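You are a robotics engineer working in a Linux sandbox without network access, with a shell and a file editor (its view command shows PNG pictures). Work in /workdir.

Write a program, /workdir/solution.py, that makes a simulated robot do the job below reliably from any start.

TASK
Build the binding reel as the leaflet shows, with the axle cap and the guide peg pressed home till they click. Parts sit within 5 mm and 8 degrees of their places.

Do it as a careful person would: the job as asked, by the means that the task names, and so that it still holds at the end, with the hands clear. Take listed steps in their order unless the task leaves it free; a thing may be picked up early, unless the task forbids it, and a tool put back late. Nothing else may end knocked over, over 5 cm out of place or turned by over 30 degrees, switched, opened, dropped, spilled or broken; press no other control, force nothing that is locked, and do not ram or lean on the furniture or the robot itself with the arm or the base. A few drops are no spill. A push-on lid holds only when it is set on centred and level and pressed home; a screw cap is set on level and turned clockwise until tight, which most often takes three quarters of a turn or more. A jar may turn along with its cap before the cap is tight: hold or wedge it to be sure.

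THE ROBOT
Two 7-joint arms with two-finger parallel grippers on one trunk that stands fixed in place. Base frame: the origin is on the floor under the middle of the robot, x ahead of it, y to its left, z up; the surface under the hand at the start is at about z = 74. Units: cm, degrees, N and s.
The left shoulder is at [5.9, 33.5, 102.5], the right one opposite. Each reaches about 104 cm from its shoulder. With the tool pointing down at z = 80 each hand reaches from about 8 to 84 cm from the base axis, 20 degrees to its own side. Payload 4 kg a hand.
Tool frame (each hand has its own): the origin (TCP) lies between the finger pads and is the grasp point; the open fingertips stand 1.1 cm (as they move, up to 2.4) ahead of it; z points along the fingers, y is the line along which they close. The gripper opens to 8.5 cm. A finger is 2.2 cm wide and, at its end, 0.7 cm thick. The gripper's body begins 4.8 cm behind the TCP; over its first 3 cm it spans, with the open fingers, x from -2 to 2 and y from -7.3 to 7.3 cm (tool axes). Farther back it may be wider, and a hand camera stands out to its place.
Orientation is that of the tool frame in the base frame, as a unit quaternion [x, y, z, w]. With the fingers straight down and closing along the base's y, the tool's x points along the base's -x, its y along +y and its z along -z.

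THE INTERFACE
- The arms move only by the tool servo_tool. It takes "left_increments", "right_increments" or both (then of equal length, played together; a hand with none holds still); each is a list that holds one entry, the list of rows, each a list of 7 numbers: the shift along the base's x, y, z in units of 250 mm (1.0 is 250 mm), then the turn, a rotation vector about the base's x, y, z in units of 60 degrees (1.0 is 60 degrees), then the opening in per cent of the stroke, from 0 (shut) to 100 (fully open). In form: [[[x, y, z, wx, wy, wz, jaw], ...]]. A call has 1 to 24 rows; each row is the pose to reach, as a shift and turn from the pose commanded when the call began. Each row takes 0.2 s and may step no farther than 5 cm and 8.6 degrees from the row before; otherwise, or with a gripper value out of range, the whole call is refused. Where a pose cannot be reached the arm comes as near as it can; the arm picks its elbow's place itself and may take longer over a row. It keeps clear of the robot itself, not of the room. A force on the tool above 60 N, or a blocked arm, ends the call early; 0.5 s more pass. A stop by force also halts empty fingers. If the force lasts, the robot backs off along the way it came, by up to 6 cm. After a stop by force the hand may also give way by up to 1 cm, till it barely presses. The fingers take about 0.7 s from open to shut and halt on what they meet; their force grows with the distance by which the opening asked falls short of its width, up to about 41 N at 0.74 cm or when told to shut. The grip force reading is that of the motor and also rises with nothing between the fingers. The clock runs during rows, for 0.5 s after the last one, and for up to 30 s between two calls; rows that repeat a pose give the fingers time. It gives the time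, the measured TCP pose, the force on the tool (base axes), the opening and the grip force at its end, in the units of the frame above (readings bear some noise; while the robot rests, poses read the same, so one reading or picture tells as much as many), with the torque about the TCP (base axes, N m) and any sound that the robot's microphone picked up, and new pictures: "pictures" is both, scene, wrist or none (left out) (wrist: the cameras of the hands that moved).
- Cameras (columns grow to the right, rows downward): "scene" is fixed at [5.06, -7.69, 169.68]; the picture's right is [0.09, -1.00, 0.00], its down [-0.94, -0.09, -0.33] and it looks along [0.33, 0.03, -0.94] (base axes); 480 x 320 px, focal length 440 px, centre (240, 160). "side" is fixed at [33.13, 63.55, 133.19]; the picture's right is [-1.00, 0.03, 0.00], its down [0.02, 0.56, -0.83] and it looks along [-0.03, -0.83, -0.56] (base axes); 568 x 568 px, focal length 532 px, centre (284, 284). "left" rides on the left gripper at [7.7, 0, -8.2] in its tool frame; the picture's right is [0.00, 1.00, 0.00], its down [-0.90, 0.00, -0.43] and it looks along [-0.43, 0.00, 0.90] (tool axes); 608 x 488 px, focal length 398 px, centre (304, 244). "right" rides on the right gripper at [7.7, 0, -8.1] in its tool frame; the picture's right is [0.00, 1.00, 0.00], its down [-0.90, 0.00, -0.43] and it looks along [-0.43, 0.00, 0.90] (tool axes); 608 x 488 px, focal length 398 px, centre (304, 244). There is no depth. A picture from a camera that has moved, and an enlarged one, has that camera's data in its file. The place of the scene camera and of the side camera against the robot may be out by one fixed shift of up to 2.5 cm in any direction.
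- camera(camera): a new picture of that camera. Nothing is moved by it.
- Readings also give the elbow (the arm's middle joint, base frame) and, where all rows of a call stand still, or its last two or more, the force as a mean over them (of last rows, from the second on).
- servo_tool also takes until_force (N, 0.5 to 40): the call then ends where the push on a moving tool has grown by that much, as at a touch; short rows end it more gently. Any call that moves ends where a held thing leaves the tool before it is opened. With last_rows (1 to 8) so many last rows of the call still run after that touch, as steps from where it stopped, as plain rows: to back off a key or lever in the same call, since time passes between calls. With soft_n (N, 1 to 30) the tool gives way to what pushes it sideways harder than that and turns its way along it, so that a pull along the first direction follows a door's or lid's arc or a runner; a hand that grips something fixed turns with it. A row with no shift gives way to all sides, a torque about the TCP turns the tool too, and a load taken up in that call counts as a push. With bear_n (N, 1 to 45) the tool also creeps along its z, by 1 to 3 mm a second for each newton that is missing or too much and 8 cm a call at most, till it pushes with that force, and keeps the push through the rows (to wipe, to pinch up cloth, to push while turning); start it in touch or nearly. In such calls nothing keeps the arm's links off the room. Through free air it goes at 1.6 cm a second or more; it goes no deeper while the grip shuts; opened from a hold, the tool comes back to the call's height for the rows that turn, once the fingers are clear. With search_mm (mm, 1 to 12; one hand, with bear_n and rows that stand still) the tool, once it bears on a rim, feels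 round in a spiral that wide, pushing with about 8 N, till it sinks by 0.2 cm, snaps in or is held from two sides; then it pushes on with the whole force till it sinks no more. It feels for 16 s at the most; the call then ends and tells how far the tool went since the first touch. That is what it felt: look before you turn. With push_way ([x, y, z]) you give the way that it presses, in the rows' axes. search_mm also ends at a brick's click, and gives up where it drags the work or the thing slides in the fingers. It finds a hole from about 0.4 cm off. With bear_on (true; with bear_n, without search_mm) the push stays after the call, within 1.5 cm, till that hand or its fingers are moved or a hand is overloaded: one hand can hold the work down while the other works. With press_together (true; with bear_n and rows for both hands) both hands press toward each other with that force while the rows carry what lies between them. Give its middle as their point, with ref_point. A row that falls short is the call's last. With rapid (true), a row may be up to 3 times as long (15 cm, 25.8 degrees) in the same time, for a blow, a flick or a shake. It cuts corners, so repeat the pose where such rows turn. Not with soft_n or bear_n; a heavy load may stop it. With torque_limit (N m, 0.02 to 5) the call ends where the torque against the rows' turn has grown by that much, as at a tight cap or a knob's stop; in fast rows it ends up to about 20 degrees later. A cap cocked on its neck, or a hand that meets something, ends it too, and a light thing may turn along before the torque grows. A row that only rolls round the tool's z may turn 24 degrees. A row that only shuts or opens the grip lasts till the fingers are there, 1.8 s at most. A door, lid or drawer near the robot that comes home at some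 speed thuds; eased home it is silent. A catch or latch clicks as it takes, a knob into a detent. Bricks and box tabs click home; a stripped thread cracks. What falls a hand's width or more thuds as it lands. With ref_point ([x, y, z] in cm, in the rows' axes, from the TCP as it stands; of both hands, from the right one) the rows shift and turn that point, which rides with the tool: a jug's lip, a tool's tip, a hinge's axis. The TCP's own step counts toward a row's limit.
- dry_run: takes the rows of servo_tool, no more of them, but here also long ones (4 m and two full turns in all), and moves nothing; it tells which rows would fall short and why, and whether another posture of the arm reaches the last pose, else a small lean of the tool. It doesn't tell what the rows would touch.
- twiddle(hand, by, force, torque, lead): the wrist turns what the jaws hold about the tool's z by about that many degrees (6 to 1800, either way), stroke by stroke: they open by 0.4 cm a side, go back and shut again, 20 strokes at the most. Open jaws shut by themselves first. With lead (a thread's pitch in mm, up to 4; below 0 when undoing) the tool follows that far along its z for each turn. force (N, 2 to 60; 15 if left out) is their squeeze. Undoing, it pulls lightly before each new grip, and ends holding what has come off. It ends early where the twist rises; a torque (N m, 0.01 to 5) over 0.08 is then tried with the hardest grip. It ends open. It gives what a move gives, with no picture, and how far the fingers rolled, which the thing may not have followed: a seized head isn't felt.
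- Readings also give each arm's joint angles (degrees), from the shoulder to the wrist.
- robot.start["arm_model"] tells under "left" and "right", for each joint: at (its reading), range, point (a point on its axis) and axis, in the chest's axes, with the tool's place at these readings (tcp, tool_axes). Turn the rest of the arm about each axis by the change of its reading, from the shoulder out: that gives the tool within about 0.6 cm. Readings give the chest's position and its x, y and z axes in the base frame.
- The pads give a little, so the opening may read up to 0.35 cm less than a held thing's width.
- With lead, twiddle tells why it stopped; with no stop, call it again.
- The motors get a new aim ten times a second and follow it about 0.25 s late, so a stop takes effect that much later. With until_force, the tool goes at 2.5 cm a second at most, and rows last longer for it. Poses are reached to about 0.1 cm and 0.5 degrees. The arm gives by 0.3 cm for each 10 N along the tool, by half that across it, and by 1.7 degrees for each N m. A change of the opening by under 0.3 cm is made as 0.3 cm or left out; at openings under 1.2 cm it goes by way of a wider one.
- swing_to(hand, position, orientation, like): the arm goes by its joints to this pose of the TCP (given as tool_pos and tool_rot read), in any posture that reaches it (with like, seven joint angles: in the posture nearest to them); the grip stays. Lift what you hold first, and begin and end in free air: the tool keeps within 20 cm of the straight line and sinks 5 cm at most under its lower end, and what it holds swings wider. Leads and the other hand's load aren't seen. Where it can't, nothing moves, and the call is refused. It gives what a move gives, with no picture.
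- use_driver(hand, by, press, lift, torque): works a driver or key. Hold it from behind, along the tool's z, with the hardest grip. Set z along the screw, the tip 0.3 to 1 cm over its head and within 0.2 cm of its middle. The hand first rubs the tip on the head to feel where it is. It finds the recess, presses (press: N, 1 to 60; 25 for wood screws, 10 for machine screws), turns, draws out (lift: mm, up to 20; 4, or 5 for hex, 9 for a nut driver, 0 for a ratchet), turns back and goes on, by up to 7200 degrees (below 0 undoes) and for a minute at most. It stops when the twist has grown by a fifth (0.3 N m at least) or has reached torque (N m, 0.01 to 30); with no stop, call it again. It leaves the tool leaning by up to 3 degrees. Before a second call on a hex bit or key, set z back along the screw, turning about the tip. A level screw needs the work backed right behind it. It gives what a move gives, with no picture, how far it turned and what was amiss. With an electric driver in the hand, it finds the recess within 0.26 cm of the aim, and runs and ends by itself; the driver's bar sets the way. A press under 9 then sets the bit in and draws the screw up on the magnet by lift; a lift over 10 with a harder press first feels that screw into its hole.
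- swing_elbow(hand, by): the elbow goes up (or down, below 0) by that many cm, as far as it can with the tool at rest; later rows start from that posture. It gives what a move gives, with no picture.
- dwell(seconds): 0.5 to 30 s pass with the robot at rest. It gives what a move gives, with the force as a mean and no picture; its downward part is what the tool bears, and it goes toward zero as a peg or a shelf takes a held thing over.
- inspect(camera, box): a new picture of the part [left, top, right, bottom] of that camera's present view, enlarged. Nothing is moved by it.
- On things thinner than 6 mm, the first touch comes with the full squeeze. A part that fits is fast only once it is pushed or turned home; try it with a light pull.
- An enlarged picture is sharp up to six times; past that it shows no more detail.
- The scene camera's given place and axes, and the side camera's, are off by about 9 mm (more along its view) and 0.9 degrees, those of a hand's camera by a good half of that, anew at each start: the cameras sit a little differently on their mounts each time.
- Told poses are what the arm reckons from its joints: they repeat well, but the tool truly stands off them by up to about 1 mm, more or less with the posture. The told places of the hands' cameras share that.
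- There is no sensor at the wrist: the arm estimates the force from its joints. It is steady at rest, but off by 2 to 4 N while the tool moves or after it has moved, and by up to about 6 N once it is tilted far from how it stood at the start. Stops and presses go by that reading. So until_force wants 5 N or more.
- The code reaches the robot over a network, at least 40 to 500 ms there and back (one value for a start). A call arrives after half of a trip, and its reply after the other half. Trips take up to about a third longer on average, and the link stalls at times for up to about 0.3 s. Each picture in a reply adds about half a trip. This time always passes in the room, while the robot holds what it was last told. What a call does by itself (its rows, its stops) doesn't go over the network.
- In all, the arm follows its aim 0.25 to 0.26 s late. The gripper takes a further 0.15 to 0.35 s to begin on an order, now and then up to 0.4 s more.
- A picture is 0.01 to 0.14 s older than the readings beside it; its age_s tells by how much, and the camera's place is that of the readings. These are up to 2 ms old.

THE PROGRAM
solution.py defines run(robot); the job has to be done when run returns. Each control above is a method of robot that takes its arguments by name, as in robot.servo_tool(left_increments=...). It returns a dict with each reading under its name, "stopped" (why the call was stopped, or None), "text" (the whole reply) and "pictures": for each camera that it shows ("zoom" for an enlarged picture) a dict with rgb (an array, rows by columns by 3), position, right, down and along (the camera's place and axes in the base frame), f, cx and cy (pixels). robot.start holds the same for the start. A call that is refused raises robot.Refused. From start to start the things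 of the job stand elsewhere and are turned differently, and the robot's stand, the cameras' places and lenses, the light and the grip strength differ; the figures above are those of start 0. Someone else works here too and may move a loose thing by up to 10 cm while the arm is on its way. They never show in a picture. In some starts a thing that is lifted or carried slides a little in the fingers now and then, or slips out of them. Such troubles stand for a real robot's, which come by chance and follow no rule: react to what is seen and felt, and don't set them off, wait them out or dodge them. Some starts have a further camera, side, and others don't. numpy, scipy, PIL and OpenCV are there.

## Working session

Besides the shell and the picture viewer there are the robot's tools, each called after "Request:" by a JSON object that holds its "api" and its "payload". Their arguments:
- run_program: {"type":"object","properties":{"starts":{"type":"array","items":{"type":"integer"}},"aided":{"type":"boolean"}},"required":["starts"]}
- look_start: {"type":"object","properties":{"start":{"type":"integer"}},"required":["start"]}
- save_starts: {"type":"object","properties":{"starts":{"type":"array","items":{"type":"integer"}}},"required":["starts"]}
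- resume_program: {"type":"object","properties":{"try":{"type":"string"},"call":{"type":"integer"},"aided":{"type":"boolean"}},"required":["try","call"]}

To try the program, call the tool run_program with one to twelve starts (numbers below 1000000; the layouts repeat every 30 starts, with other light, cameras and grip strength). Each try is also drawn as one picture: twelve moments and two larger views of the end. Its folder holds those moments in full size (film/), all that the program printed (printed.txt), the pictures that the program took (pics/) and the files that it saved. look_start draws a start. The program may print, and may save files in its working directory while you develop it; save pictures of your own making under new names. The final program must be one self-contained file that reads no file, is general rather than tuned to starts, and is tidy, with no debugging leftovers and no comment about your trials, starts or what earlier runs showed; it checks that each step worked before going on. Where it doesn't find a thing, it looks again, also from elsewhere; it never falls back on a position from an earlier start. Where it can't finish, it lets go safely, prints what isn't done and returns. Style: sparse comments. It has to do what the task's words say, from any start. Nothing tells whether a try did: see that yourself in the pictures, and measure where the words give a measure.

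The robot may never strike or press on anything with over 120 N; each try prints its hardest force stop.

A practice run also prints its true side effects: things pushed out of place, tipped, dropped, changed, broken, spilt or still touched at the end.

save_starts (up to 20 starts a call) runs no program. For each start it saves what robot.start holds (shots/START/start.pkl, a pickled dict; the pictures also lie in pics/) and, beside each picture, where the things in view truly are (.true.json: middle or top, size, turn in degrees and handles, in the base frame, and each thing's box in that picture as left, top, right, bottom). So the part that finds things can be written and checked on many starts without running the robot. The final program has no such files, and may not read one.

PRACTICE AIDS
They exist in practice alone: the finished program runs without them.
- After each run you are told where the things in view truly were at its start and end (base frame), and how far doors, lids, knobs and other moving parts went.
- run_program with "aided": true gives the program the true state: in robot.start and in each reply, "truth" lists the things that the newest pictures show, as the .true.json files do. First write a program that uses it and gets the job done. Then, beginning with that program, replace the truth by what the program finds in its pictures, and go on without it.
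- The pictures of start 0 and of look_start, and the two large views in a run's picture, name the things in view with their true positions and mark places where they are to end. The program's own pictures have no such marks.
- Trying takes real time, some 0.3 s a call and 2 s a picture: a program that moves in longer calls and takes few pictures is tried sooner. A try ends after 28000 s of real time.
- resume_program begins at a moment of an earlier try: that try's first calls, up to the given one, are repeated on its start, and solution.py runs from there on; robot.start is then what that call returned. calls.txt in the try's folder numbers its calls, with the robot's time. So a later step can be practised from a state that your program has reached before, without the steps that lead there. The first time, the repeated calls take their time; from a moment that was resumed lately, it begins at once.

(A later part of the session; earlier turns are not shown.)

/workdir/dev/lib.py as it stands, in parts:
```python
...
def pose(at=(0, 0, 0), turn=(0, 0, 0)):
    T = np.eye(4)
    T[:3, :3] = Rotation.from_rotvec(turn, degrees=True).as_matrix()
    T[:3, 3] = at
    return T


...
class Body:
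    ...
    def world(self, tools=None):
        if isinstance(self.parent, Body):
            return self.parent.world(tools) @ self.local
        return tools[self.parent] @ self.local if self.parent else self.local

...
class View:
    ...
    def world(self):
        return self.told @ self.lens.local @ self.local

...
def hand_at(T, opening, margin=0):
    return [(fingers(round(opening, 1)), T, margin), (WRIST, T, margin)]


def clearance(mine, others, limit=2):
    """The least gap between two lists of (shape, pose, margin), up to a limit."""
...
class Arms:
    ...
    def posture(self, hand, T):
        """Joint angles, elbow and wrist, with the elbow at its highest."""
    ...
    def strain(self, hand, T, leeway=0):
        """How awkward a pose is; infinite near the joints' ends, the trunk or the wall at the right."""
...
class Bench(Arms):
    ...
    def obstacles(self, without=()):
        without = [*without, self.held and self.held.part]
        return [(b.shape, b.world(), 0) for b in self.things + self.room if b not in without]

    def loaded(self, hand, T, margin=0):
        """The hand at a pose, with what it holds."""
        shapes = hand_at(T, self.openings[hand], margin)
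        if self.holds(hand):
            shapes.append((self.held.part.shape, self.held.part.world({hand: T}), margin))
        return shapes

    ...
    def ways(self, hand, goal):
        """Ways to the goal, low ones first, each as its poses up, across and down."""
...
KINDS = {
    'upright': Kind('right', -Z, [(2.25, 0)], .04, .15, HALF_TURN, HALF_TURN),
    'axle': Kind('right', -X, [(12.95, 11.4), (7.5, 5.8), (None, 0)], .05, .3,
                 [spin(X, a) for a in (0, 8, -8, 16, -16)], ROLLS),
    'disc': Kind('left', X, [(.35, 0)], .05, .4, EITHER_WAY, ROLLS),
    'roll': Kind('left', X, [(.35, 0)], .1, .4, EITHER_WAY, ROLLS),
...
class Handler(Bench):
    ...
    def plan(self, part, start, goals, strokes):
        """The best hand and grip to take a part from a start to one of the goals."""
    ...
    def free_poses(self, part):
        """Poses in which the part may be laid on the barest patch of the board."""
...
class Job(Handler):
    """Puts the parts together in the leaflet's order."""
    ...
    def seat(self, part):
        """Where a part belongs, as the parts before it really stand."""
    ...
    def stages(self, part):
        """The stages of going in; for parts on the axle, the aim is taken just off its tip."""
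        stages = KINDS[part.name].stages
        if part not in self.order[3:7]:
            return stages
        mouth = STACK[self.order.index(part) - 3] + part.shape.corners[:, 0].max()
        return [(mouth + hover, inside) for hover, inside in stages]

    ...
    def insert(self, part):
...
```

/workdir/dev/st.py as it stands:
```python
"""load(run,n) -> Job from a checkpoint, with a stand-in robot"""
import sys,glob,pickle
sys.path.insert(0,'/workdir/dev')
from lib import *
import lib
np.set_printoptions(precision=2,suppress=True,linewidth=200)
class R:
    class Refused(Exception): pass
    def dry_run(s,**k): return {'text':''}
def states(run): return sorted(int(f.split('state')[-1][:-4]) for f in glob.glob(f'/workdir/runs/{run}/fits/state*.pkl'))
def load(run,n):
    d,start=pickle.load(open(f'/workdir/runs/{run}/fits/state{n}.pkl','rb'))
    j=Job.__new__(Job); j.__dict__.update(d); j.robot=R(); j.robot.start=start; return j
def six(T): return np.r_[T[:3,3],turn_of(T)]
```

Request:
{"api": "run_program", "payload": {"starts": [11,13,14,15,16,17], "aided": true}}

```text
start 11: the program ran to its end; ended at 1990 s after 994 calls; force stops 0; side effects: none; picture: runs/040_start11/film.png
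truly, at the start (base frame, cm): reel base middle [45.8, 1.9, 76.1], turned -90.0 degrees; reel upright middle [49.3, -16.3, 80.8], turned -90.0 degrees; reel upright middle [49.3, -21.9, 80.8], turned -90.0 degrees; crank axle middle [33.3, -17.6, 79.0], turned -89.0 degrees; reel disc middle [49.4, 25.9, 79.6], turned 3.0 degrees; reel disc middle [49.4, 21.9, 79.6], turned 2.0 degrees; coral binding roll middle [33.4, 26.9, 78.3], turned 64.0 degrees; axle cap middle [33.4, 18.9, 76.8], turned 169.0 degrees; guide peg middle [31.3, 6.9, 79.0], turned -90.0 degrees; disc holder middle [49.4, 23.9, 76.1], turned -90.0 degrees; upright holder middle [49.3, -19.1, 75.6], turned -90.0 degrees; axle rest middle [33.3, -16.1, 78.0], turned -90.0 degrees; roll rest middle [33.4, 22.9, 75.3], turned -90.0 degrees; blue project board middle [40.8, 2.9, 74.4], turned -90.0 degrees; peg holder middle [31.3, 6.9, 75.8], turned -90.0 degrees; binding reel leaflet middle [70.8, 6.0, 87.3], turned -96.0 degrees
truly, at the end (base frame, cm): reel base middle [45.8, 1.9, 76.1], turned -90.0 degrees; reel upright middle [45.8, -0.1, 81.0], turned -90.0 degrees; reel upright middle [45.9, -5.6, 81.0], turned -90.0 degrees; crank axle middle [45.8, -1.9, 82.7], turned 33.0 degrees; reel disc middle [45.8, 4.8, 84.5], turned 38.0 degrees; reel disc middle [45.8, 0.8, 84.5], turned 180.0 degrees; coral binding roll middle [45.8, 2.8, 84.5], turned 0.0 degrees; axle cap middle [28.8, -1.0, 75.8], turned -128.0 degrees; guide peg middle [31.3, 6.9, 79.0], turned -90.0 degrees; disc holder middle [49.3, 23.9, 76.1], turned -90.0 degrees; upright holder middle [49.3, -19.1, 75.6], turned -90.0 degrees; axle rest middle [33.3, -16.1, 78.0], turned -90.0 degrees; roll rest middle [33.4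, 22.9, 75.3], turned -90.0 degrees; binding reel leaflet middle [70.8, 6.0, 87.3], turned -96.0 degrees; peg holder middle [31.3, 6.9, 75.8], turned -90.0 degrees; blue project board middle [40.8, 2.9, 74.4], turned -90.0 degrees
Trying again: the axle slipped from the fingers
Trying again: the disc slipped from the fingers
Trying again: the roll slipped from the fingers
Trying again: the cap slipped from the fingers
Trying again: the cap lay awkwardly
Trying again: the left hand has no free way
Trying again: the left hand has no free way
Trying again: the left hand has no free way
Trying again: the left hand has no free way
Trying again: the left hand has no free way
Trying again: the left hand has no free way
Trying again: the left hand has no free way
Trying again: the left hand has no free way
Trying again: the left hand has no free way
Trying again: the left hand has no free way
Trying again: the left hand has no free way
Trying again: the left hand has no free way
Trying again: the left hand has no free way
Stopped: the left hand has no free way. Not fitted: cap, peg
calls 994 t 1990 real 2761 cpu 361 done 6

start 13: the program ran to its end; ended at 1959 s after 1327 calls; force stops 0; side effects: none; picture: runs/040_start13/film.png
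truly, at the start (base frame, cm): reel base middle [48.1, -6.3, 76.1], turned -90.0 degrees; reel upright middle [51.6, -24.5, 80.8], turned -90.0 degrees; reel upright middle [51.6, -30.1, 80.8], turned -90.0 degrees; crank axle middle [35.6, -25.8, 79.0], turned -89.0 degrees; reel disc middle [51.5, 17.7, 79.6], turned 3.0 degrees; reel disc middle [51.5, 13.7, 79.6], turned 2.0 degrees; coral binding roll middle [35.5, 18.7, 78.3], turned 64.0 degrees; axle cap middle [35.5, 10.7, 76.8], turned 169.0 degrees; guide peg middle [33.5, -1.3, 79.0], turned -90.0 degrees; upright holder middle [51.6, -27.3, 75.6], turned -90.0 degrees; axle rest middle [35.6, -24.3, 78.0], turned -90.0 degrees; disc holder middle [51.5, 15.7, 76.1], turned -90.0 degrees; blue project board middle [43.1, -5.3, 74.4], turned -90.0 degrees; roll rest middle [35.5, 14.7, 75.3], turned -90.0 degrees; binding reel leaflet middle [74.5, -3.4, 87.3], turned -101.0 degrees; peg holder middle [33.5, -1.3, 75.8], turned -90.0 degrees
truly, at the end (base frame, cm): reel base middle [48.1, -6.0, 76.1], turned -90.0 degrees; reel upright middle [48.1, -8.0, 81.0], turned -90.0 degrees; reel upright middle [48.1, -13.5, 81.0], turned -90.0 degrees; crank axle middle [48.1, -9.7, 82.7], turned 41.0 degrees; reel disc middle [48.2, -3.3, 84.5], turned 179.0 degrees; reel disc middle [48.1, -7.1, 84.5], turned 1.0 degrees; coral binding roll middle [48.1, -5.2, 84.5], turned 180.0 degrees; axle cap middle [48.2, -1.7, 84.5], turned -1.0 degrees; guide peg middle [42.3, -1.5, 79.6], turned 24.0 degrees; disc holder middle [51.5, 15.7, 76.1], turned -90.0 degrees; upright holder middle [51.5, -26.8, 75.6], turned -89.0 degrees; axle rest middle [35.6, -24.3, 78.0], turned -90.0 degrees; roll rest middle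 [35.5, 14.7, 75.3], turned -90.0 degrees; peg holder middle [33.6, -1.4, 75.8], turned -90.0 degrees; binding reel leaflet middle [74.5, -3.4, 87.3], turned -101.0 degrees; blue project board middle [43.1, -5.3, 74.4], turned -90.0 degrees
Trying again: the upright is not seen where it should be
Trying again: the axle slipped from the fingers
Trying again: the axle is not where it was
Trying again: the axle is not where it was
Trying again: the axle is not where it was
Trying again: the roll slipped from the fingers
Trying again: the disc slipped from the fingers
Trying again: the cap slipped from the fingers
Trying again: the right hand has no free way
Trying again: the right hand has no free way
Trying again: the right hand has no free way
Trying again: the right hand has no free way
Trying again: the right hand has no free way
Trying again: the right hand has no free way
Trying again: the right hand has no free way
Trying again: the right hand has no free way
Trying again: the right hand has no free way
Trying again: the right hand has no free way
Trying again: the peg slipped from the fingers
The reel is built.
calls 1327 t 1959 real 2928 cpu 326 done 8

start 14: the program ran to its end; ended at 927 s after 730 calls; force stops 0; side effects: none; picture: runs/040_start14/film.png
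truly, at the start (base frame, cm): reel base middle [53.3, 0.9, 76.1], turned -89.0 degrees; reel upright middle [57.0, -17.2, 80.8], turned -89.0 degrees; reel upright middle [57.0, -22.8, 80.8], turned -89.0 degrees; crank axle middle [41.0, -18.7, 79.0], turned -88.0 degrees; reel disc middle [56.5, 25.0, 79.6], turned 3.0 degrees; reel disc middle [56.6, 21.0, 79.6], turned 3.0 degrees; coral binding roll middle [40.5, 25.8, 78.3], turned 64.0 degrees; axle cap middle [40.6, 17.8, 76.8], turned 169.0 degrees; guide peg middle [38.7, 5.8, 79.0], turned -89.0 degrees; disc holder middle [56.5, 23.0, 76.1], turned -89.0 degrees; roll rest middle [40.6, 21.8, 75.3], turned -89.0 degrees; axle rest middle [41.0, -17.2, 78.0], turned -89.0 degrees; peg holder middle [38.7, 5.8, 75.8], turned -89.0 degrees; upright holder middle [57.0, -20.0, 75.6], turned -89.0 degrees; blue project board middle [48.3, 1.9, 74.4], turned -89.0 degrees; binding reel leaflet middle [78.9, -10.2, 87.3], turned -88.0 degrees
truly, at the end (base frame, cm): reel base middle [53.3, 1.0, 76.1], turned -89.0 degrees; reel upright middle [53.3, -1.0, 81.0], turned -89.0 degrees; reel upright middle [53.4, -6.4, 81.0], turned -89.0 degrees; crank axle middle [53.3, -2.6, 82.7], turned 5.0 degrees; reel disc middle [53.3, 3.7, 84.5], turned -179.0 degrees; reel disc middle [53.3, -0.1, 84.5], turned 1.0 degrees; coral binding roll middle [53.3, 1.8, 84.5], turned 180.0 degrees; axle cap middle [53.3, 5.3, 84.5], turned 16.0 degrees; guide peg middle [47.4, 5.4, 79.6], turned 26.0 degrees; disc holder middle [56.5, 23.0, 76.1], turned -90.0 degrees; upright holder middle [57.0, -20.0, 75.6], turned -89.0 degrees; axle rest middle [40.9, -17.2, 78.0], turned -89.0 degrees; roll rest middle [40.6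, 21.8, 75.3], turned -90.0 degrees; binding reel leaflet middle [78.9, -10.2, 87.3], turned -88.0 degrees; peg holder middle [38.6, 5.8, 75.8], turned -89.0 degrees; blue project board middle [48.3, 1.9, 74.4], turned -89.0 degrees
Trying again: the upright slipped from the fingers
Trying again: the axle slipped from the fingers
Trying again: the left hand finds no view
Trying again: the disc slipped from the fingers
Trying again: the roll slipped from the fingers
Trying again: the peg slipped from the fingers
The reel is built.
calls 730 t 927 real 1572 cpu 109 done 8

start 15: the program ran to its end; ended at 1544 s after 1110 calls; force stops 1, the hardest at 79 N; side effects: none; picture: runs/040_start15/film.png
truly, at the start (base frame, cm): reel base middle [46.8, -2.1, 76.1], turned -88.0 degrees; reel upright middle [50.9, -20.2, 80.8], turned -88.0 degrees; reel upright middle [51.0, -25.8, 80.8], turned -88.0 degrees; crank axle middle [34.9, -22.0, 79.0], turned -87.0 degrees; reel disc middle [49.5, 22.0, 79.6], turned 4.0 degrees; reel disc middle [49.6, 18.0, 79.6], turned 4.0 degrees; coral binding roll middle [33.5, 22.5, 78.3], turned 66.0 degrees; axle cap middle [33.7, 14.5, 76.8], turned 171.0 degrees; guide peg middle [32.1, 2.4, 79.0], turned -88.0 degrees; upright holder middle [51.0, -23.0, 75.6], turned -88.0 degrees; axle rest middle [34.9, -20.5, 78.0], turned -88.0 degrees; disc holder middle [49.6, 20.0, 76.1], turned -88.0 degrees; blue project board middle [41.8, -1.3, 74.4], turned -88.0 degrees; roll rest middle [33.6, 18.5, 75.3], turned -88.0 degrees; peg holder middle [32.1, 2.4, 75.8], turned -88.0 degrees; binding reel leaflet middle [74.9, 5.4, 87.3], turned -103.0 degrees
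truly, at the end (base frame, cm): reel base middle [46.6, -2.1, 76.1], turned -87.0 degrees; reel upright middle [46.7, -4.1, 81.0], turned -87.0 degrees; reel upright middle [47.0, -9.6, 81.0], turned -87.0 degrees; crank axle middle [46.8, -5.8, 82.7], turned 135.0 degrees; reel disc middle [46.5, 0.8, 84.5], turned -177.0 degrees; reel disc middle [46.7, -3.1, 84.5], turned -177.0 degrees; coral binding roll middle [46.6, -1.2, 84.5], turned -177.0 degrees; axle cap middle [46.4, 2.1, 84.5], turned -178.0 degrees; guide peg middle [40.6, 2.1, 79.6], turned -88.0 degrees; disc holder middle [50.1, 19.8, 76.1], turned -89.0 degrees; upright holder middle [51.0, -23.0, 75.6], turned -88.0 degrees; axle rest middle [34.9, -20.5, 78.0], turned -88.0 degrees; roll rest middle [33.6, 18.5, 75.3], turned -88.0 degrees; binding reel leaflet middle [74.9, 5.4, 87.3], turned -103.0 degrees; peg holder middle [32.1, 2.4, 75.8], turned -88.0 degrees; blue project board middle [41.8, -1.3, 74.4], turned -88.0 degrees
Trying again: the disc slipped from the fingers
Trying again: the disc slipped from the fingers
Trying again: the disc slipped from the fingers
Trying again: something is in the way at the disc
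Trying again: the disc was not gripped
Trying again: the disc was not gripped
Trying again: the disc gave no hold where it lay
Trying again: the disc slipped from the fingers
Trying again: the disc slipped from the fingers
Trying again: the left hand fell short of its way. 
Trying again: the left hand fell short of its way. 
Trying again: the left hand fell short of its way. stopped in row 1 (left hand): the force on the tool passed its limit at 79 N (the readings are from after the stop); the commanded pose is now the measured one
Trying again: the disc slipped from the fingers
Trying again: the disc slipped from the fingers
Trying again: the cap slipped from the fingers
The reel is built.
calls 1110 t 1544 real 2645 cpu 189 done 8

start 16: the program ran to its end; ended at 2370 s after 2165 calls; force stops 0; side effects: none; picture: runs/040_start16/film.png
truly, at the start (base frame, cm): reel base middle [54.0, -5.3, 76.1], turned 101.0 degrees; reel upright middle [55.6, -26.9, 80.8], turned -90.0 degrees; reel upright middle [55.7, -32.5, 80.8], turned -90.0 degrees; crank axle middle [39.7, -28.3, 79.0], turned -87.0 degrees; reel disc middle [55.5, 15.3, 79.6], turned 6.0 degrees; reel disc middle [55.5, 11.3, 79.6], turned 6.0 degrees; coral binding roll middle [39.5, 16.2, 78.3], turned 59.0 degrees; axle cap middle [39.5, 8.2, 76.8], turned 169.0 degrees; guide peg middle [37.6, -3.8, 79.0], turned -90.0 degrees; axle rest middle [39.6, -26.8, 78.0], turned -90.0 degrees; upright holder middle [55.7, -29.7, 75.6], turned -90.0 degrees; roll rest middle [39.5, 12.2, 75.3], turned -90.0 degrees; disc holder middle [55.5, 13.3, 76.1], turned -90.0 degrees; blue project board middle [47.1, -7.7, 74.4], turned -90.0 degrees; peg holder middle [37.6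, -3.8, 75.8], turned -90.0 degrees; binding reel leaflet middle [78.5, -9.0, 87.3], turned -102.0 degrees
truly, at the end (base frame, cm): reel base middle [52.1, -8.7, 76.1], turned -90.0 degrees; reel upright middle [52.1, -10.7, 81.0], turned -90.0 degrees; reel upright middle [52.1, -16.2, 81.0], turned -90.0 degrees; crank axle middle [52.2, -12.4, 82.7], turned 45.0 degrees; reel disc middle [52.1, -5.9, 84.5], turned 1.0 degrees; reel disc middle [52.2, -9.7, 84.5], turned 180.0 degrees; coral binding roll middle [52.1, -7.8, 84.5], turned 180.0 degrees; axle cap middle [52.1, -4.5, 84.5], turned 171.0 degrees; guide peg middle [46.2, -4.2, 79.6], turned -60.0 degrees; disc holder middle [55.5, 13.3, 76.1], turned -90.0 degrees; upright holder middle [56.7, -29.6, 75.6], turned -85.0 degrees; axle rest middle [39.6, -26.7, 78.0], turned -90.0 degrees; roll rest middle [39.5, 12.2, 75.3], turned -90.0 degrees; peg holder middle [37.6, -3.8, 75.8], turned -90.0 degrees; blue project board middle [47.1, -7.7, 74.4], turned -90.0 degrees
Trying again: the axle slipped from the fingers
Trying again: the disc slipped from the fingers
Trying again: the disc slipped from the fingers
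Trying again: the peg slipped from the fingers
Trying again: the peg lay awkwardly
Trying again: the left hand fell short of its way. 
Trying again: the left hand finds no view
Trying again: the peg is not to be found
Trying again: the peg is not to be found
Trying again: the left hand finds no view
Trying again: the left hand finds no view
Trying again: the peg is not to be found
Trying again: the peg is not to be found
The reel is built.
calls 2165 t 2370 real 3766 cpu 402 done 8

start 17: the program ran to its end; ended at 667 s after 530 calls; force stops 0; side effects: none; picture: runs/040_start17/film.png
truly, at the start (base frame, cm): reel base middle [46.2, 5.0, 76.1], turned -92.0 degrees; reel upright middle [49.2, -13.2, 80.8], turned -92.0 degrees; reel upright middle [49.1, -18.8, 80.8], turned -92.0 degrees; crank axle middle [33.2, -14.1, 79.0], turned -90.0 degrees; reel disc middle [50.3, 28.9, 79.6], turned 1.0 degrees; reel disc middle [50.2, 24.9, 79.6], turned 1.0 degrees; coral binding roll middle [34.4, 30.4, 78.3], turned 62.0 degrees; axle cap middle [34.2, 22.4, 76.8], turned 167.0 degrees; guide peg middle [31.8, 10.4, 79.0], turned -92.0 degrees; upright holder middle [49.2, -16.0, 75.6], turned -92.0 degrees; binding reel leaflet middle [72.6, 1.1, 87.3], turned -97.0 degrees; disc holder middle [50.3, 26.9, 76.1], turned -92.0 degrees; axle rest middle [33.2, -12.6, 78.0], turned -92.0 degrees; blue project board middle [41.2, 6.2, 74.4], turned -92.0 degrees; roll rest middle [34.3, 26.4, 75.3], turned -92.0 degrees; peg holder middle [31.8, 10.4, 75.8], turned -92.0 degrees
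truly, at the end (base frame, cm): reel base middle [46.2, 5.0, 76.1], turned -91.0 degrees; reel upright middle [46.2, 3.0, 81.0], turned -92.0 degrees; reel upright middle [46.0, -2.4, 81.0], turned -91.0 degrees; crank axle middle [46.3, 1.3, 82.7], turned 174.0 degrees; reel disc middle [46.4, 7.7, 84.5], turned -1.0 degrees; reel disc middle [46.2, 3.9, 84.5], turned -1.0 degrees; coral binding roll middle [46.3, 5.8, 84.5], turned 178.0 degrees; axle cap middle [46.4, 9.3, 84.5], turned 7.0 degrees; guide peg middle [40.5, 9.6, 79.6], turned -91.0 degrees; disc holder middle [50.3, 27.0, 76.1], turned -92.0 degrees; upright holder middle [49.2, -16.1, 75.6], turned -92.0 degrees; roll rest middle [34.3, 26.4, 75.3], turned -92.0 degrees; axle rest middle [33.2, -12.6, 78.0], turned -92.0 degrees; binding reel leaflet middle [72.6, 1.1, 87.3], turned -97.0 degrees; peg holder middle [31.8, 10.4, 75.8], turned -92.0 degrees; blue project board middle [41.2, 6.1, 74.4], turned -92.0 degrees
Trying again: the disc slipped from the fingers
Trying again: the roll slipped from the fingers
Trying again: the disc slipped from the fingers
The reel is built.
calls 530 t 667 real 1188 cpu 82 done 8
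```

```bash
cd /workdir && ls runs | tail -6 && grep -c "stand_clear" src/*.py; for s in 11 13; do echo "== $s"; n=$(grep -n "no free way" runs/040_start$s/trace.txt | head -1 | cut -d: -f1); sed -n "1,$((n+3))p" runs/040_start$s/trace.txt | grep -v -e "fit#" -e " trace " -e refit -e "park ->" -e settle | grep -v "plan cap P.*(0 " | tail -24 | sed 's/  */ /g' | cut -c1-200; done
```

```text
040_start11
040_start13
040_start14
040_start15
040_start16
040_start17
src/a_geom.py:0
src/b_vision.py:0
src/c_arm.py:0
src/d_bench.py:1
src/e_grip.py:0
src/f_job.py:2
== 11
 517 910.1 carry P[ 4. -12. 2.2] lean90 cam-45
 520 913.0 grip_is_good -> True cpu0.1
 522 919.0 travel left P[ 3.6 -11.7 3.9] lean15 cam-45 j [ 34 38 -15 114 -12 29 100] elbow y 16 9s cpu0.3
 523 921.4 servo {'until_force': 7} l [ 2.63 -16.65 2.74] F[1. 0. 4.]
 523 921.4 release
 525 924.8 !! Trouble the cap lay awkwardly
 525 924.8 free_hands
 525 924.8 park left
 528 931.9 park right
 530 933.6 review cap
 539 949.8 find cap . .
 548 970.1 found cap [28.94 -1.12 75.82] x [-0. 0.02 1. ] z [-0.48 0.88 -0.01] | truth [([28.8, -1.0, 75.8], -128.0, 0)]
 548 970.1 park left
 550 975.8 park right
 553 981.2 mount cap
 553 981.2 fetch cap
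 553 981.2 plan cap P[ 4. -11.9 1. ] lean89 cam-172 . () -> plan(left c4.0 w2.4) cpu1.1
 553 981.2 take cap plan(left c4.0 w2.4)
 554 994.6 park left
 556 996.5 park right
 558 998.4 !! Trouble the left hand has no free way
 558 998.4 travel left P[ 12.7 -17.2 4.7] lean74 cam151 j [ 21 20 30 86 -10 77 10] elbow y 25 4s cpu0.3
 558 998.4 free_hands
 558 998.4 park left
== 13
 743 941.8 insert cap
 743 941.8 watch cap
 746 945.2 carry P[-7.1 5. 9.7] lean180 cam-0
 748 948.4 INJECT drop cap P[-9.1 2.3 8.3] lean180 cam0
 750 951.2 !! Trouble the cap slipped from the fingers
 750 951.2 free_hands
 751 953.0 release
 753 956.2 park left
 756 961.2 park right
 759 965.7 review cap
 768 979.1 find cap . .
 779 1001.5 found cap [45.22 7.53 75.82] x [0. 0.02 1. ] z [-0.83 0.56 -0.01] | truth [([45.2, 7.6, 75.8], -90.0, 0)]
 779 1001.5 park left
 782 1008.4 park right
 785 1013.1 mount cap
 785 1013.1 fetch cap
 785 1013.1 plan cap P[-12.9 2.2 1. ] lean89 cam176 . () -> plan(right c4.5 w2.4) cpu1.3
 785 1013.1 take cap plan(right c4.5 w2.4)
 786 1024.4 park left
 788 1025.8 park right
 790 1027.0 !! Trouble the right hand has no free way
 790 1027.0 travel right P[-18.8 -6.5 4.5] lean76 cam60 j [11 19 20 85 -6 77 10] elbow y -26 3s cpu0.5
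 790 1027.0 free_hands
 790 1027.0 park left
```

```bash
cd /workdir && n=$(grep -n "fell short" runs/040_start15/trace.txt | head -1 | cut -d: -f1); sed -n "$((n-70)),$((n+40))p" runs/040_start15/trace.txt | grep -v -e "fit#" -e " trace " -e refit -e "park ->" -e settle -e "dry {" | sed 's/  */ /g' | cut -c1-300 | tail -42
```

```text
 525 740.1 find disc . .
 532 752.5 found disc [46.84 10.48 76.73] x [-0.01 0.37 0.93] z [-0.26 -0.9 0.36] | truth [([49.5, 22.0, 79.6], 82.0, 90), ([46.8, 10.3, 76.8], 107.0, 158)]
 532 752.5 park left
 535 758.7 park right
 538 763.4 mount disc
 538 763.4 fetch disc
 538 763.4 plan disc P[-11.6 5.5 1.9] lean111 cam-180 . (0 3.15 8.10) -> plan(left c3.0 w8.3) cpu0.2
 538 763.4 take disc plan(left c3.0 w8.3)
 542 770.1 travel left P[-13.5 5.8 10.9] lean10 cam-169 j [ 40 39 19 90 -10 62 -122] elbow y 18 5s cpu0.0
 545 774.3 servo {'until_force': 9} l [-15.71 0.33 2.31] F[ 0. -0. 1.]
 548 778.9 jaw left 7.00 -> 8.25
 548 778.9 insert disc
 548 778.9 watch disc
 551 783.2 carry P[-6.2 4.6 9.8] lean150 cam1
 554 786.0 grip_is_good -> True cpu0.1
 556 790.4 !! Trouble the left hand fell short of its way. 
 556 790.4 follow failed: from [ 43.6 36.5 22. 92.1 -8.4 62. -125.2] to P[-7.3 3.6 8. ] lean64 cam-137 [ 0. 56. 0. 104. -69. 70. -54.] at P[-7.3 3.8 8.9] lean59 cam-142 [ -5.3 52.1 -9.5 106.2 -63.1 59.2 -60.3] other P[ 3.5 7.9 28.4] lean20 cam28
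 557 790.4 travel left P[-7.3 3.6 8. ] lean64 cam-137 j [ -5 52 -10 106 -63 59 -60] elbow y 38 7s cpu0.6
 557 790.4 free_hands
 558 792.1 put_back
 560 795.6 !! Trouble the left hand fell short of its way. 
 560 795.6 follow failed: from [ -5.4 52.2 -9.5 106.2 -63.1 59.3 -60.2] to P[-14.2 4.9 6.8] lean12 cam-167 [ 31. 42. 0. 93. 8. 56. -141.] at P[-13.6 4.6 11.7] lean9 cam-166 [ 36.4 36.1 18.5 93.6 -15.8 60.8 -117.9] other P[ 3.5 8. 28.4] lean20 cam28
 561 795.6 travel left P[-14.2 4.9 6.8] lean12 cam-167 j [ 36 36 18 94 -16 61 -118] elbow y 20 4s cpu0.1
 562 800.3 servo {'until_force': 7} l [-14.61 0.09 7.73] F[1. 1. 0.]
 563 804.9 servo {'until_force': 7} l [-14.55 0.08 3.72] F[1. 0. 1.]
 564 807.2 stop: stopped in row 9 (left hand): the force on the tool changed by as much as was asked; the commanded pose now li
 564 807.2 servo {'until_force': 7} l [-14.52 0.11 2.68] F[1. 0. 1.]
 564 807.2 release
 566 809.7 park left
 569 815.4 park right
 571 819.1 review disc
 578 825.2 find disc . .
```

```bash
cd /workdir && n=$(grep -n "79 N" runs/040_start15/trace.txt | head -1 | cut -d: -f1); sed -n "$((n-50)),$((n+14))p" runs/040_start15/trace.txt | grep -v -e "fit#" -e " trace " -e refit -e "park ->" -e settle | sed 's/  */ /g' | cut -c1-330 | tail -32; grep "dry {" runs/040_start15/trace.txt | sed 's/  */ /g; s/.truth.: \[.*\]}/.../' | cut -c1-420; sed -n '553,561p' runs/040_start15/calls.txt | cut -c1-200
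```

```text
 602 865.4 watch disc
 605 869.4 carry P[-6.2 4.7 9.8] lean150 cam1
 608 872.1 grip_is_good -> True cpu0.1
 610 876.2 !! Trouble the left hand fell short of its way. 
 610 876.2 follow failed: from [ 39.8 37.4 21.4 90.1 -14.8 65.7 -127.4] to P[-7.3 3.7 8. ] lean64 cam-138 [ 0. 56. 0. 103. -69. 70. -55.] at P[-7.5 3.9 8.8] lean59 cam-142 [ -5.1 52.1 -9.1 105.7 -62.7 59.5 -60.9] other P[ 3.3 7.9 28.4] lean21 cam28
 611 876.2 dry {'stopped': None, 'every row is in reach': '', 'truth': [{'name': 'reel base', 'centre': [46.6, -2.1, 76.1], 'size': [20.0, 15.0, 2.6], 'yaw': -87.0, 'tilt': 0, 'foot_top_z': [74.8, 77.4]}, {'name': 'reel upright', 'centre': [46.7, -4.1, 81.0], 'size': [1.2, 5.0, 11.2], 'yaw': -87.0, 'tilt': 0, 'foot_top_z': [75.4
 611 876.2 travel left P[-7.3 3.7 8. ] lean64 cam-138 j [ -5 52 -9 106 -63 60 -61] elbow y 38 7s cpu0.5
 611 876.2 free_hands
 613 877.9 grip_is_good -> True cpu0.1
 613 877.9 park right
 615 881.9 review disc
 625 899.3 mount disc
 625 899.3 insert disc
 625 899.3 watch disc
 626 899.3 carry P[-6.2 4.7 9.8] lean150 cam1
 628 899.3 grip_is_good -> True cpu0.1
 629 903.6 stop: stopped in row 1 (left hand): the force on the tool passed its limit at 79 N (the readings are from after the 
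 629 903.6 !! Trouble the left hand fell short of its way. stopped in row 1 (left hand): the force on the tool passed its limit at 79 N (the readings are from after the stop); the commanded pose is now the measured one
 629 903.6 follow failed: from [ -5.1 52.3 -9. 105.5 -62.5 59.7 -60.9] to P[-7.4 3.4 7.7] lean61 cam-141 [ 1. 55. 0. 104. -67. 68. -56.] at P[-7.7 3.5 8. ] lean57 cam-143 [ -4.2 52. -8.4 106.2 -62.1 58.5 -61.6] other P[16.1 11.2 32.7] lean31 cam105
 630 903.6 dry {'stopped': None, 'every row is in reach': '', 'truth': [{'name': 'reel base', 'centre': [46.6, -2.1, 76.1], 'size': [20.0, 15.0, 2.6], 'yaw': -87.0, 'tilt': 0, 'foot_top_z': [74.8, 77.4]}, {'name': 'reel upright', 'centre': [46.7, -4.1, 81.0], 'size': [1.2, 5.0, 11.2], 'yaw': -87.0, 'tilt': 0, 'foot_top_z': [75.4
 630 903.6 travel left P[-7.4 3.4 7.7] lean61 cam-141 j [ -4 52 -8 106 -62 58 -62] elbow y 37 4s cpu0.1
 630 903.6 free_hands
 631 905.3 put_back
 633 908.3 travel left P[-13.6 4.3 6.5] lean11 cam-159 j [ 43 44 25 93 -18 59 -125] elbow y 15 3s cpu0.0
 634 912.9 servo {'until_force': 7} l [-14.44 -0.18 2.61] F[-1. -0. 3.]
 635 913.7 servo {'until_force': 7} l [-14.48 -0.2 2.56] F[-2. 0. 3.]
 635 913.7 release
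 637 916.6 park left
 640 921.7 park right
 557 790.4 dry {'stopped': None, 'every row is in reach': '', ...], 'pictures': {}} every row is in reach
 561 795.6 dry {'stopped': None, 'every row is in reach': '', ...], 'pictures': {}} every row is in reach
 611 876.2 dry {'stopped': None, 'every row is in reach': '', ...], 'pictures': {}} every row is in reach
 630 903.6 dry {'stopped': None, 'every row is in reach': '', ...], 'pictures': {}} every row is in reach
553 786.0 s servo_tool
554 786.1 s camera
555 789.3 s servo_tool
556 790.4 s servo_tool
557 790.5 s dry_run
558 792.1 s dwell
559 792.4 s dry_run
560 795.6 s servo_tool
561 795.7 s dry_run
```

```bash
cd /workdir && cat > /tmp/dbg.py <<'E'
import sys,pickle
sys.path.insert(0,'/workdir/dev')
from lib import *
np.set_printoptions(precision=2,suppress=True,linewidth=200)
def load(run,n):
    d,start=pickle.load(open(f'/workdir/runs/{run}/fits/state{n}.pkl','rb'))
    class R: pass
    r=R(); r.start=start
    j=Job(r); j.__dict__.update(d); j.reaches=lambda *a:True
    return j
def why(j,hand,goal):
    things=j.obstacles()
    print('goal strain',j.strain(hand,goal),j.posture(hand,goal)[0], 'gap',clearance(j.loaded(hand,goal),things,2))
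    for up,across,down in list(j.ways(hand,goal))[::3]:
        path=up+across+down
        joints=np.array([j.posture(hand,T)[0] for T in [j.tools[hand]]+path])
        print(len(up),len(across),len(down),'dj %.0f'%abs(np.diff(joints,axis=0)).max(),'strain %.1f'%max(j.strain(hand,T,3) for T in path),
          'across %.2f'%min(clearance(j.loaded(hand,T),things,1) for T in across),'down %.2f'%min([clearance(j.loaded(hand,T),things,1) for T in down]+[9]),'up %.2f'%min([clearance(hand_at(T,j.openings[hand]),things,1) for T in up]+[9]))
if __name__=='__main__':
  for run,n in (('040_start11',553),('040_start13',785)):
    j=load(run,n); part=j.order[6]; kind=KINDS['cap']
    hover=j.stages(part)[0][0]; seats, strokes = [j.seat(part) @ turn for turn in kind.seats], (0, hover / 2, hover + 1.8)
    free=j.free_poses(part); good=[T for T in free if j.plan(part, T, seats, strokes)]
    print(len(free),[ (T[2,0].round(1)) for T in good])
    p=j.plan(part,part.world(),good,()); 
    T=part.world()@kind.same[p.before]@p.grip.tool@pose(-Z*9); j.openings[p.hand]=p.grip.width+p.grip.spare
    why(j,p.hand,T)
E
python3 /tmp/dbg.py
```

```text
24 [np.float64(0.0), np.float64(0.0), np.float64(0.0), np.float64(0.0), np.float64(0.0), np.float64(0.0), np.float64(0.0), np.float64(-1.0), np.float64(-1.0), np.float64(-1.0), np.float64(-1.0), np.float64(-1.0), np.float64(-1.0), np.float64(-1.0), np.float64(-1.0)]
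goal strain inf [  87.97   87.36    0.     34.45   38.99  122.72 -146.85] gap 2
0 16 0 dj 19 strain inf across 1.00 down 9.00 up 9.00
0 23 1 dj 9 strain inf across 1.00 down 1.00 up 9.00
0 16 2 dj 18 strain inf across 1.00 down 1.00 up 9.00
0 23 2 dj 9 strain inf across 1.00 down 1.00 up 9.00
0 16 3 dj 17 strain inf across 1.00 down 1.00 up 9.00
0 22 4 dj 11 strain inf across 1.00 down 1.00 up 9.00
0 16 6 dj 16 strain inf across 1.00 down 1.00 up 9.00
0 22 7 dj 10 strain inf across 1.00 down 1.00 up 9.00
24 [np.float64(0.0), np.float64(0.0), np.float64(0.0), np.float64(0.0), np.float64(0.0), np.float64(0.0), np.float64(0.0), np.float64(0.0), np.float64(-1.0), np.float64(-1.0), np.float64(-1.0), np.float64(-1.0), np.float64(-1.0), np.float64(-1.0), np.float64(-1.0), np.float64(-1.0)]
goal strain 4.044126693945877 [  84.65   81.25    0.     52.99   59.25   99.38 -139.36] gap 1.788011210792173
0 17 0 dj 19 strain 4.0 across 0.46 down 9.00 up 9.00
0 23 1 dj 9 strain 4.0 across 0.56 down 1.00 up 9.00
0 16 2 dj 19 strain 4.0 across 1.00 down 1.00 up 9.00
0 23 2 dj 8 strain 4.0 across 1.00 down 1.00 up 9.00
0 16 3 dj 17 strain 4.0 across 1.00 down 1.00 up 9.00
0 22 4 dj 11 strain 4.0 across 1.00 down 1.00 up 9.00
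0 15 6 dj 17 strain inf across 1.00 down 1.00 up 9.00
0 22 7 dj 10 strain 4.0 across 1.00 down 1.00 up 9.00
```

```bash
cd /workdir && grep -n -A14 "^def fingers" src/a_geom.py; grep -n -B1 -A8 "^WRIST" src/a_geom.py; sed -n '611,630p' runs/040_start15/calls.txt | tr '\n' ';'; ls runs/040_start15/pics | grep png | sed -n '1,400p' | tr '\n' ' ' | cut -c1-300; awk '$1>=613 && $1<=629' runs/040_start15/trace.txt | grep "fit#" | sed 's/  */ /g' | cut -c1-200; cat dev/cover.py
```

```text
611 876.3 s dry_run;612 877.9 s dwell;613 878.0 s camera;614 878.3 s dry_run;615 881.9 s servo_tool;616 882.2 s dry_run;617 885.2 s servo_tool;618 888.9 s servo_tool;619 891.3 s servo_tool;620 891.5 s camera;621 891.8 s dry_run;622 894.8 s servo_tool;623 897.8 s servo_tool;624 899.3 s servo_tool;625 899.4 s camera;626 901.8 s camera;627 902.2 s dry_run;628 902.3 s camera;629 903.6 s servo_tool;630 903.7 s dry_run;000_left.png 000_right.png 000_scene.png 000_side.png 007_left.png 008_right.png 012_left.png 016_left.png 022_left.png 029_right.png 034_right.png 040_right.png 050_zoom.png 059_left.png 063_right.png 065_zoom.png 066_zoom.png 070_zoom.png 071_zoom.png 075_zoom.png 076_zoom.png 080_zoom.png 081_zoo
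 613 877.9 fit#467 disc:1.00/24 | grip[ 0.01 0.02 -0.26 0.42 2.45 -0.03]
 613 877.9 fit#468 disc:1.00/24 | grip[ 0.01 0.02 -0.25 0.43 2.39 -0.03]
 613 877.9 fit#469 disc:0.07/19 | 
 625 899.3 fit#470 base:0.95/176 upright:0.93/32 upright:0.98/36 axle:0.52/68 | 
 625 899.3 fit#471 base:0.95/176 upright:0.93/32 upright:0.98/36 axle:0.52/68 | 
 625 899.3 fit#472 upright:0.96/121 | 
 625 899.3 fit#473 upright:0.96/121 | 
 625 899.3 fit#474 axle re:0.88/139 | 
 625 899.3 fit#475 axle re:0.88/139 | 
 625 899.3 fit#476 disc ho:0.97/9 disc:0.69/7 | disc h[ 0.1 0.38 0. 0. 0. -3.57]
 625 899.3 fit#477 disc ho:0.95/9 disc:0.70/7 | disc h[ 0.12 0.38 0. 0. 0. -3.43]
 625 899.3 fit#478 roll re:0.78/78 roll:0.87/36 cap:0.91/21 | 
 625 899.3 fit#479 roll re:0.79/78 roll:0.87/36 cap:0.90/21 | 
 625 899.3 fit#480 peg hol:0.95/38 peg:0.86/22 | 
 625 899.3 fit#481 peg hol:0.95/38 peg:0.86/22 | 
 626 899.3 fit#482 base:0.95/96 upright:0.91/21 upright:0.97/18 axle:0.47/37 | 
 626 899.3 fit#483 base:0.94/96 upright:0.92/21 upright:0.97/18 axle:0.47/37 | 
 628 899.3 fit#484 disc:0.98/25 | 
 628 899.3 fit#485 disc:0.98/25 | 
 628 899.3 fit#486 disc:0.07/19 | 
"""cover.py run index count: share of random lying poses with a grip"""
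import sys,time; sys.path.insert(0,'/workdir/dev')
from st import *
run,k,count=sys.argv[1],int(sys.argv[2]),int(sys.argv[3])
for n in states(run):
    j=load(run,n)
    if len(j.done)==k and not j.held: break
j.setbacks=0; part=j.order[k]; kind=KINDS[part.name]; rng=np.random.default_rng(k)
hover=j.stages(part)[0][0]; seats,strokes=[j.seat(part)@t for t in kind.seats],(0,hover/2,hover+1.8)
a=(inv(j.board.local)@part.world())[:3,3]; b=(inv(j.board.local)@j.seat(part))[:3,3]
t=time.time(); free=j.free_poses(part); good=[T for T in free if j.plan(part,T,seats,strokes)]
print(part.name,'free',len(free),'good',len(good),'%.0fs'%(time.time()-t))
things=j.obstacles([part,j.board,j.room[0]]); res=[]; t=time.time()
while len(res)<count:
    li=rng.integers(len(LYING[part.name])); T=spin(Z,rng.uniform(0,360))@LYING[part.name][li]@pose(-part.shape.middle); T=moved(T,-Z*put(T,part.shape.corners)[:,2].min())
    spot=a+(b-a)*rng.random()+rng.normal(size=3)*4; spot[2]=0
    P=j.board.local@moved(T,spot); L=inv(j.base.world())@P
    c=put(L,part.shape.middle)
    if abs(c[0])<9 and abs(c[1])<6.5: P=moved(P,Z*2.61)
    g=lambda P: clearance([(part.shape,P,0)],things,1)
    if g(P)<0: continue
    if rng.random()<.4:
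        d=put(spin(Z,rng.uniform(0,360)),X)*.2
        for _ in range(25):
            if g(moved(P,d))<0: break
            P=moved(P,d)
        c=put(inv(j.base.world())@P,part.shape.middle)
        if c[2]>2.6+.3 and put(P,part.shape.corners)[:,2].min()>j.board.local[2,3]+1 and not(abs(c[0])<10 and abs(c[1])<7.5): continue
    p=j.plan(part,P,seats,strokes); r='direct'
    if not p: p=j.plan(part,P,good,()); r='regrip'
    if not p: p=j.plan(part,P,free,()); r='regrip2'
    if not p: r='none'; print('  none',li,put(inv(j.board.local)@P,part.shape.middle).round(1),'yaw %.0f gap %.2f'%(yaw_of(inv(j.board.local)@P),g(P)))
    res.append((int(li),r,p and p.hand[0]))
from collections import Counter
print(sorted(Counter(res).items(),key=str),'%.1fs each'%((time.time()-t)/count))
```

```bash
cd /workdir && grep -n -A14 "def fingers" src/*.py | cut -d- -f3- | cut -c1-170; grep -n -A8 "^WRIST" src/*.py | cut -c1-190; ls runs/040_start15/pics | grep -E "^6[0-3].*png" | tr '\n' ' '; python3 - <<'E'
import cv2,numpy as np,glob
fs=[f for f in sorted(glob.glob('/workdir/runs/040_start15/pics/6[0-3]*.png')) if 612<int(f.split('/')[-1][:3])<630]
print(fs)
ims=[cv2.resize(cv2.imread(f),(608,488)) for f in fs][:4]
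cv2.imwrite('/tmp/v.png',np.vstack([np.hstack(ims[:2]),np.hstack(ims[2:4])]))
E
```

```text
src/b_vision.py:14:def fingers(opening):
    w, e = opening / 2, finger_reach(opening)
    pad = np.vstack([slab(1.1, (w, e - .3), (w + .8, e - .3), (w + 1.45, e - 1.3), (w + 1.45, e - 3.75), (w, e - 3.75)),
                     slab(.8, (w, e), (w + .7, e))])
    link = slab(1.35, (w + .2, e - 3.75), (w + 1.9, e - 3.4), (w + 3.2, e - 5), (w / 2 + 4.9, -8.7), (3.5, -9))
    knuckle = slab(1.95, (w + .2, e - 4.3), (w + .8, e - 3.85), (w + 1.4, e - 4.5), (2, -8), (.7, -7.5))
    return Shape([(part * [1, s, 1], BLACK) for s in (-1, 1) for part in (pad, link, knuckle)], pitch=9, grain=.5)


WRIST = Shape([(np.vstack([slab(1.6, (-3.8, -6.3), (3.8, -6.3)), put(STAND_UP, lathe((10, 3.8), (14, 3.8), n=12))]), BLACK),
               (put(STAND_UP, lathe((14, 4.7), (35, 4.9), n=12)), BLACK),
               (put(pose((7.7, 0, -8.15), Y * -25.5), box(3, 4.6, 2.7, z=-2.9)), BLACK),
               (box(5, 2, 2, 6, 0, -13), BLACK)], pitch=9, grain=1.2)
CAMERA = pose((7.7, 0, -8.15), Y * -25.5) @ spin(Z, 90)

src/b_vision.py:23:WRIST = Shape([(np.vstack([slab(1.6, (-3.8, -6.3), (3.8, -6.3)), put(STAND_UP, lathe((10, 3.8), (14, 3.8), n=12))]), BLACK),
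src/b_vision.py-24-               (put(STAND_UP, lathe((14, 4.7), (35, 4.9), n=12)), BLACK),
src/b_vision.py-25-               (put(pose((7.7, 0, -8.15), Y * -25.5), box(3, 4.6, 2.7, z=-2.9)), BLACK),
src/b_vision.py-26-               (box(5, 2, 2, 6, 0, -13), BLACK)], pitch=9, grain=1.2)
src/b_vision.py-27-CAMERA = pose((7.7, 0, -8.15), Y * -25.5) @ spin(Z, 90)
src/b_vision.py-28-
src/b_vision.py-29-
src/b_vision.py-30-# ---------------------------------------------------------------- seeing
src/b_vision.py-31-
601_right.png 604_left.png 626_left.png 629_right.png 634_zoom.png 638_zoom.png ['/workdir/runs/040_start15/pics/626_left.png', '/workdir/runs/040_start15/pics/629_right.png']Traceback (most recent call last):
  File "<stdin>", line 5, in <module>
    return _nx.concatenate(arrs, 1, dtype=dtype, casting=casting)
           ~~~~~~~~~~~~~~~^^^^^^^^^^^^^^^^^^^^^^^^^^^^^^^^^^^^^^^
ValueError: need at least one array to concatenate
```

View /tmp/v.png

```text
The path /tmp/v.png does not exist. Please provide a valid path.
```

```bash
cd /workdir && python3 - <<'E'
import cv2,numpy as np
a=cv2.imread('runs/040_start15/fits/476.jpg'); b=np.hstack([cv2.imread('runs/040_start15/fits/%d.jpg'%k) for k in (482,484)])
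cv2.imwrite('/tmp/v.png',np.vstack([a,b]))
E
```

```text
(no output)
```

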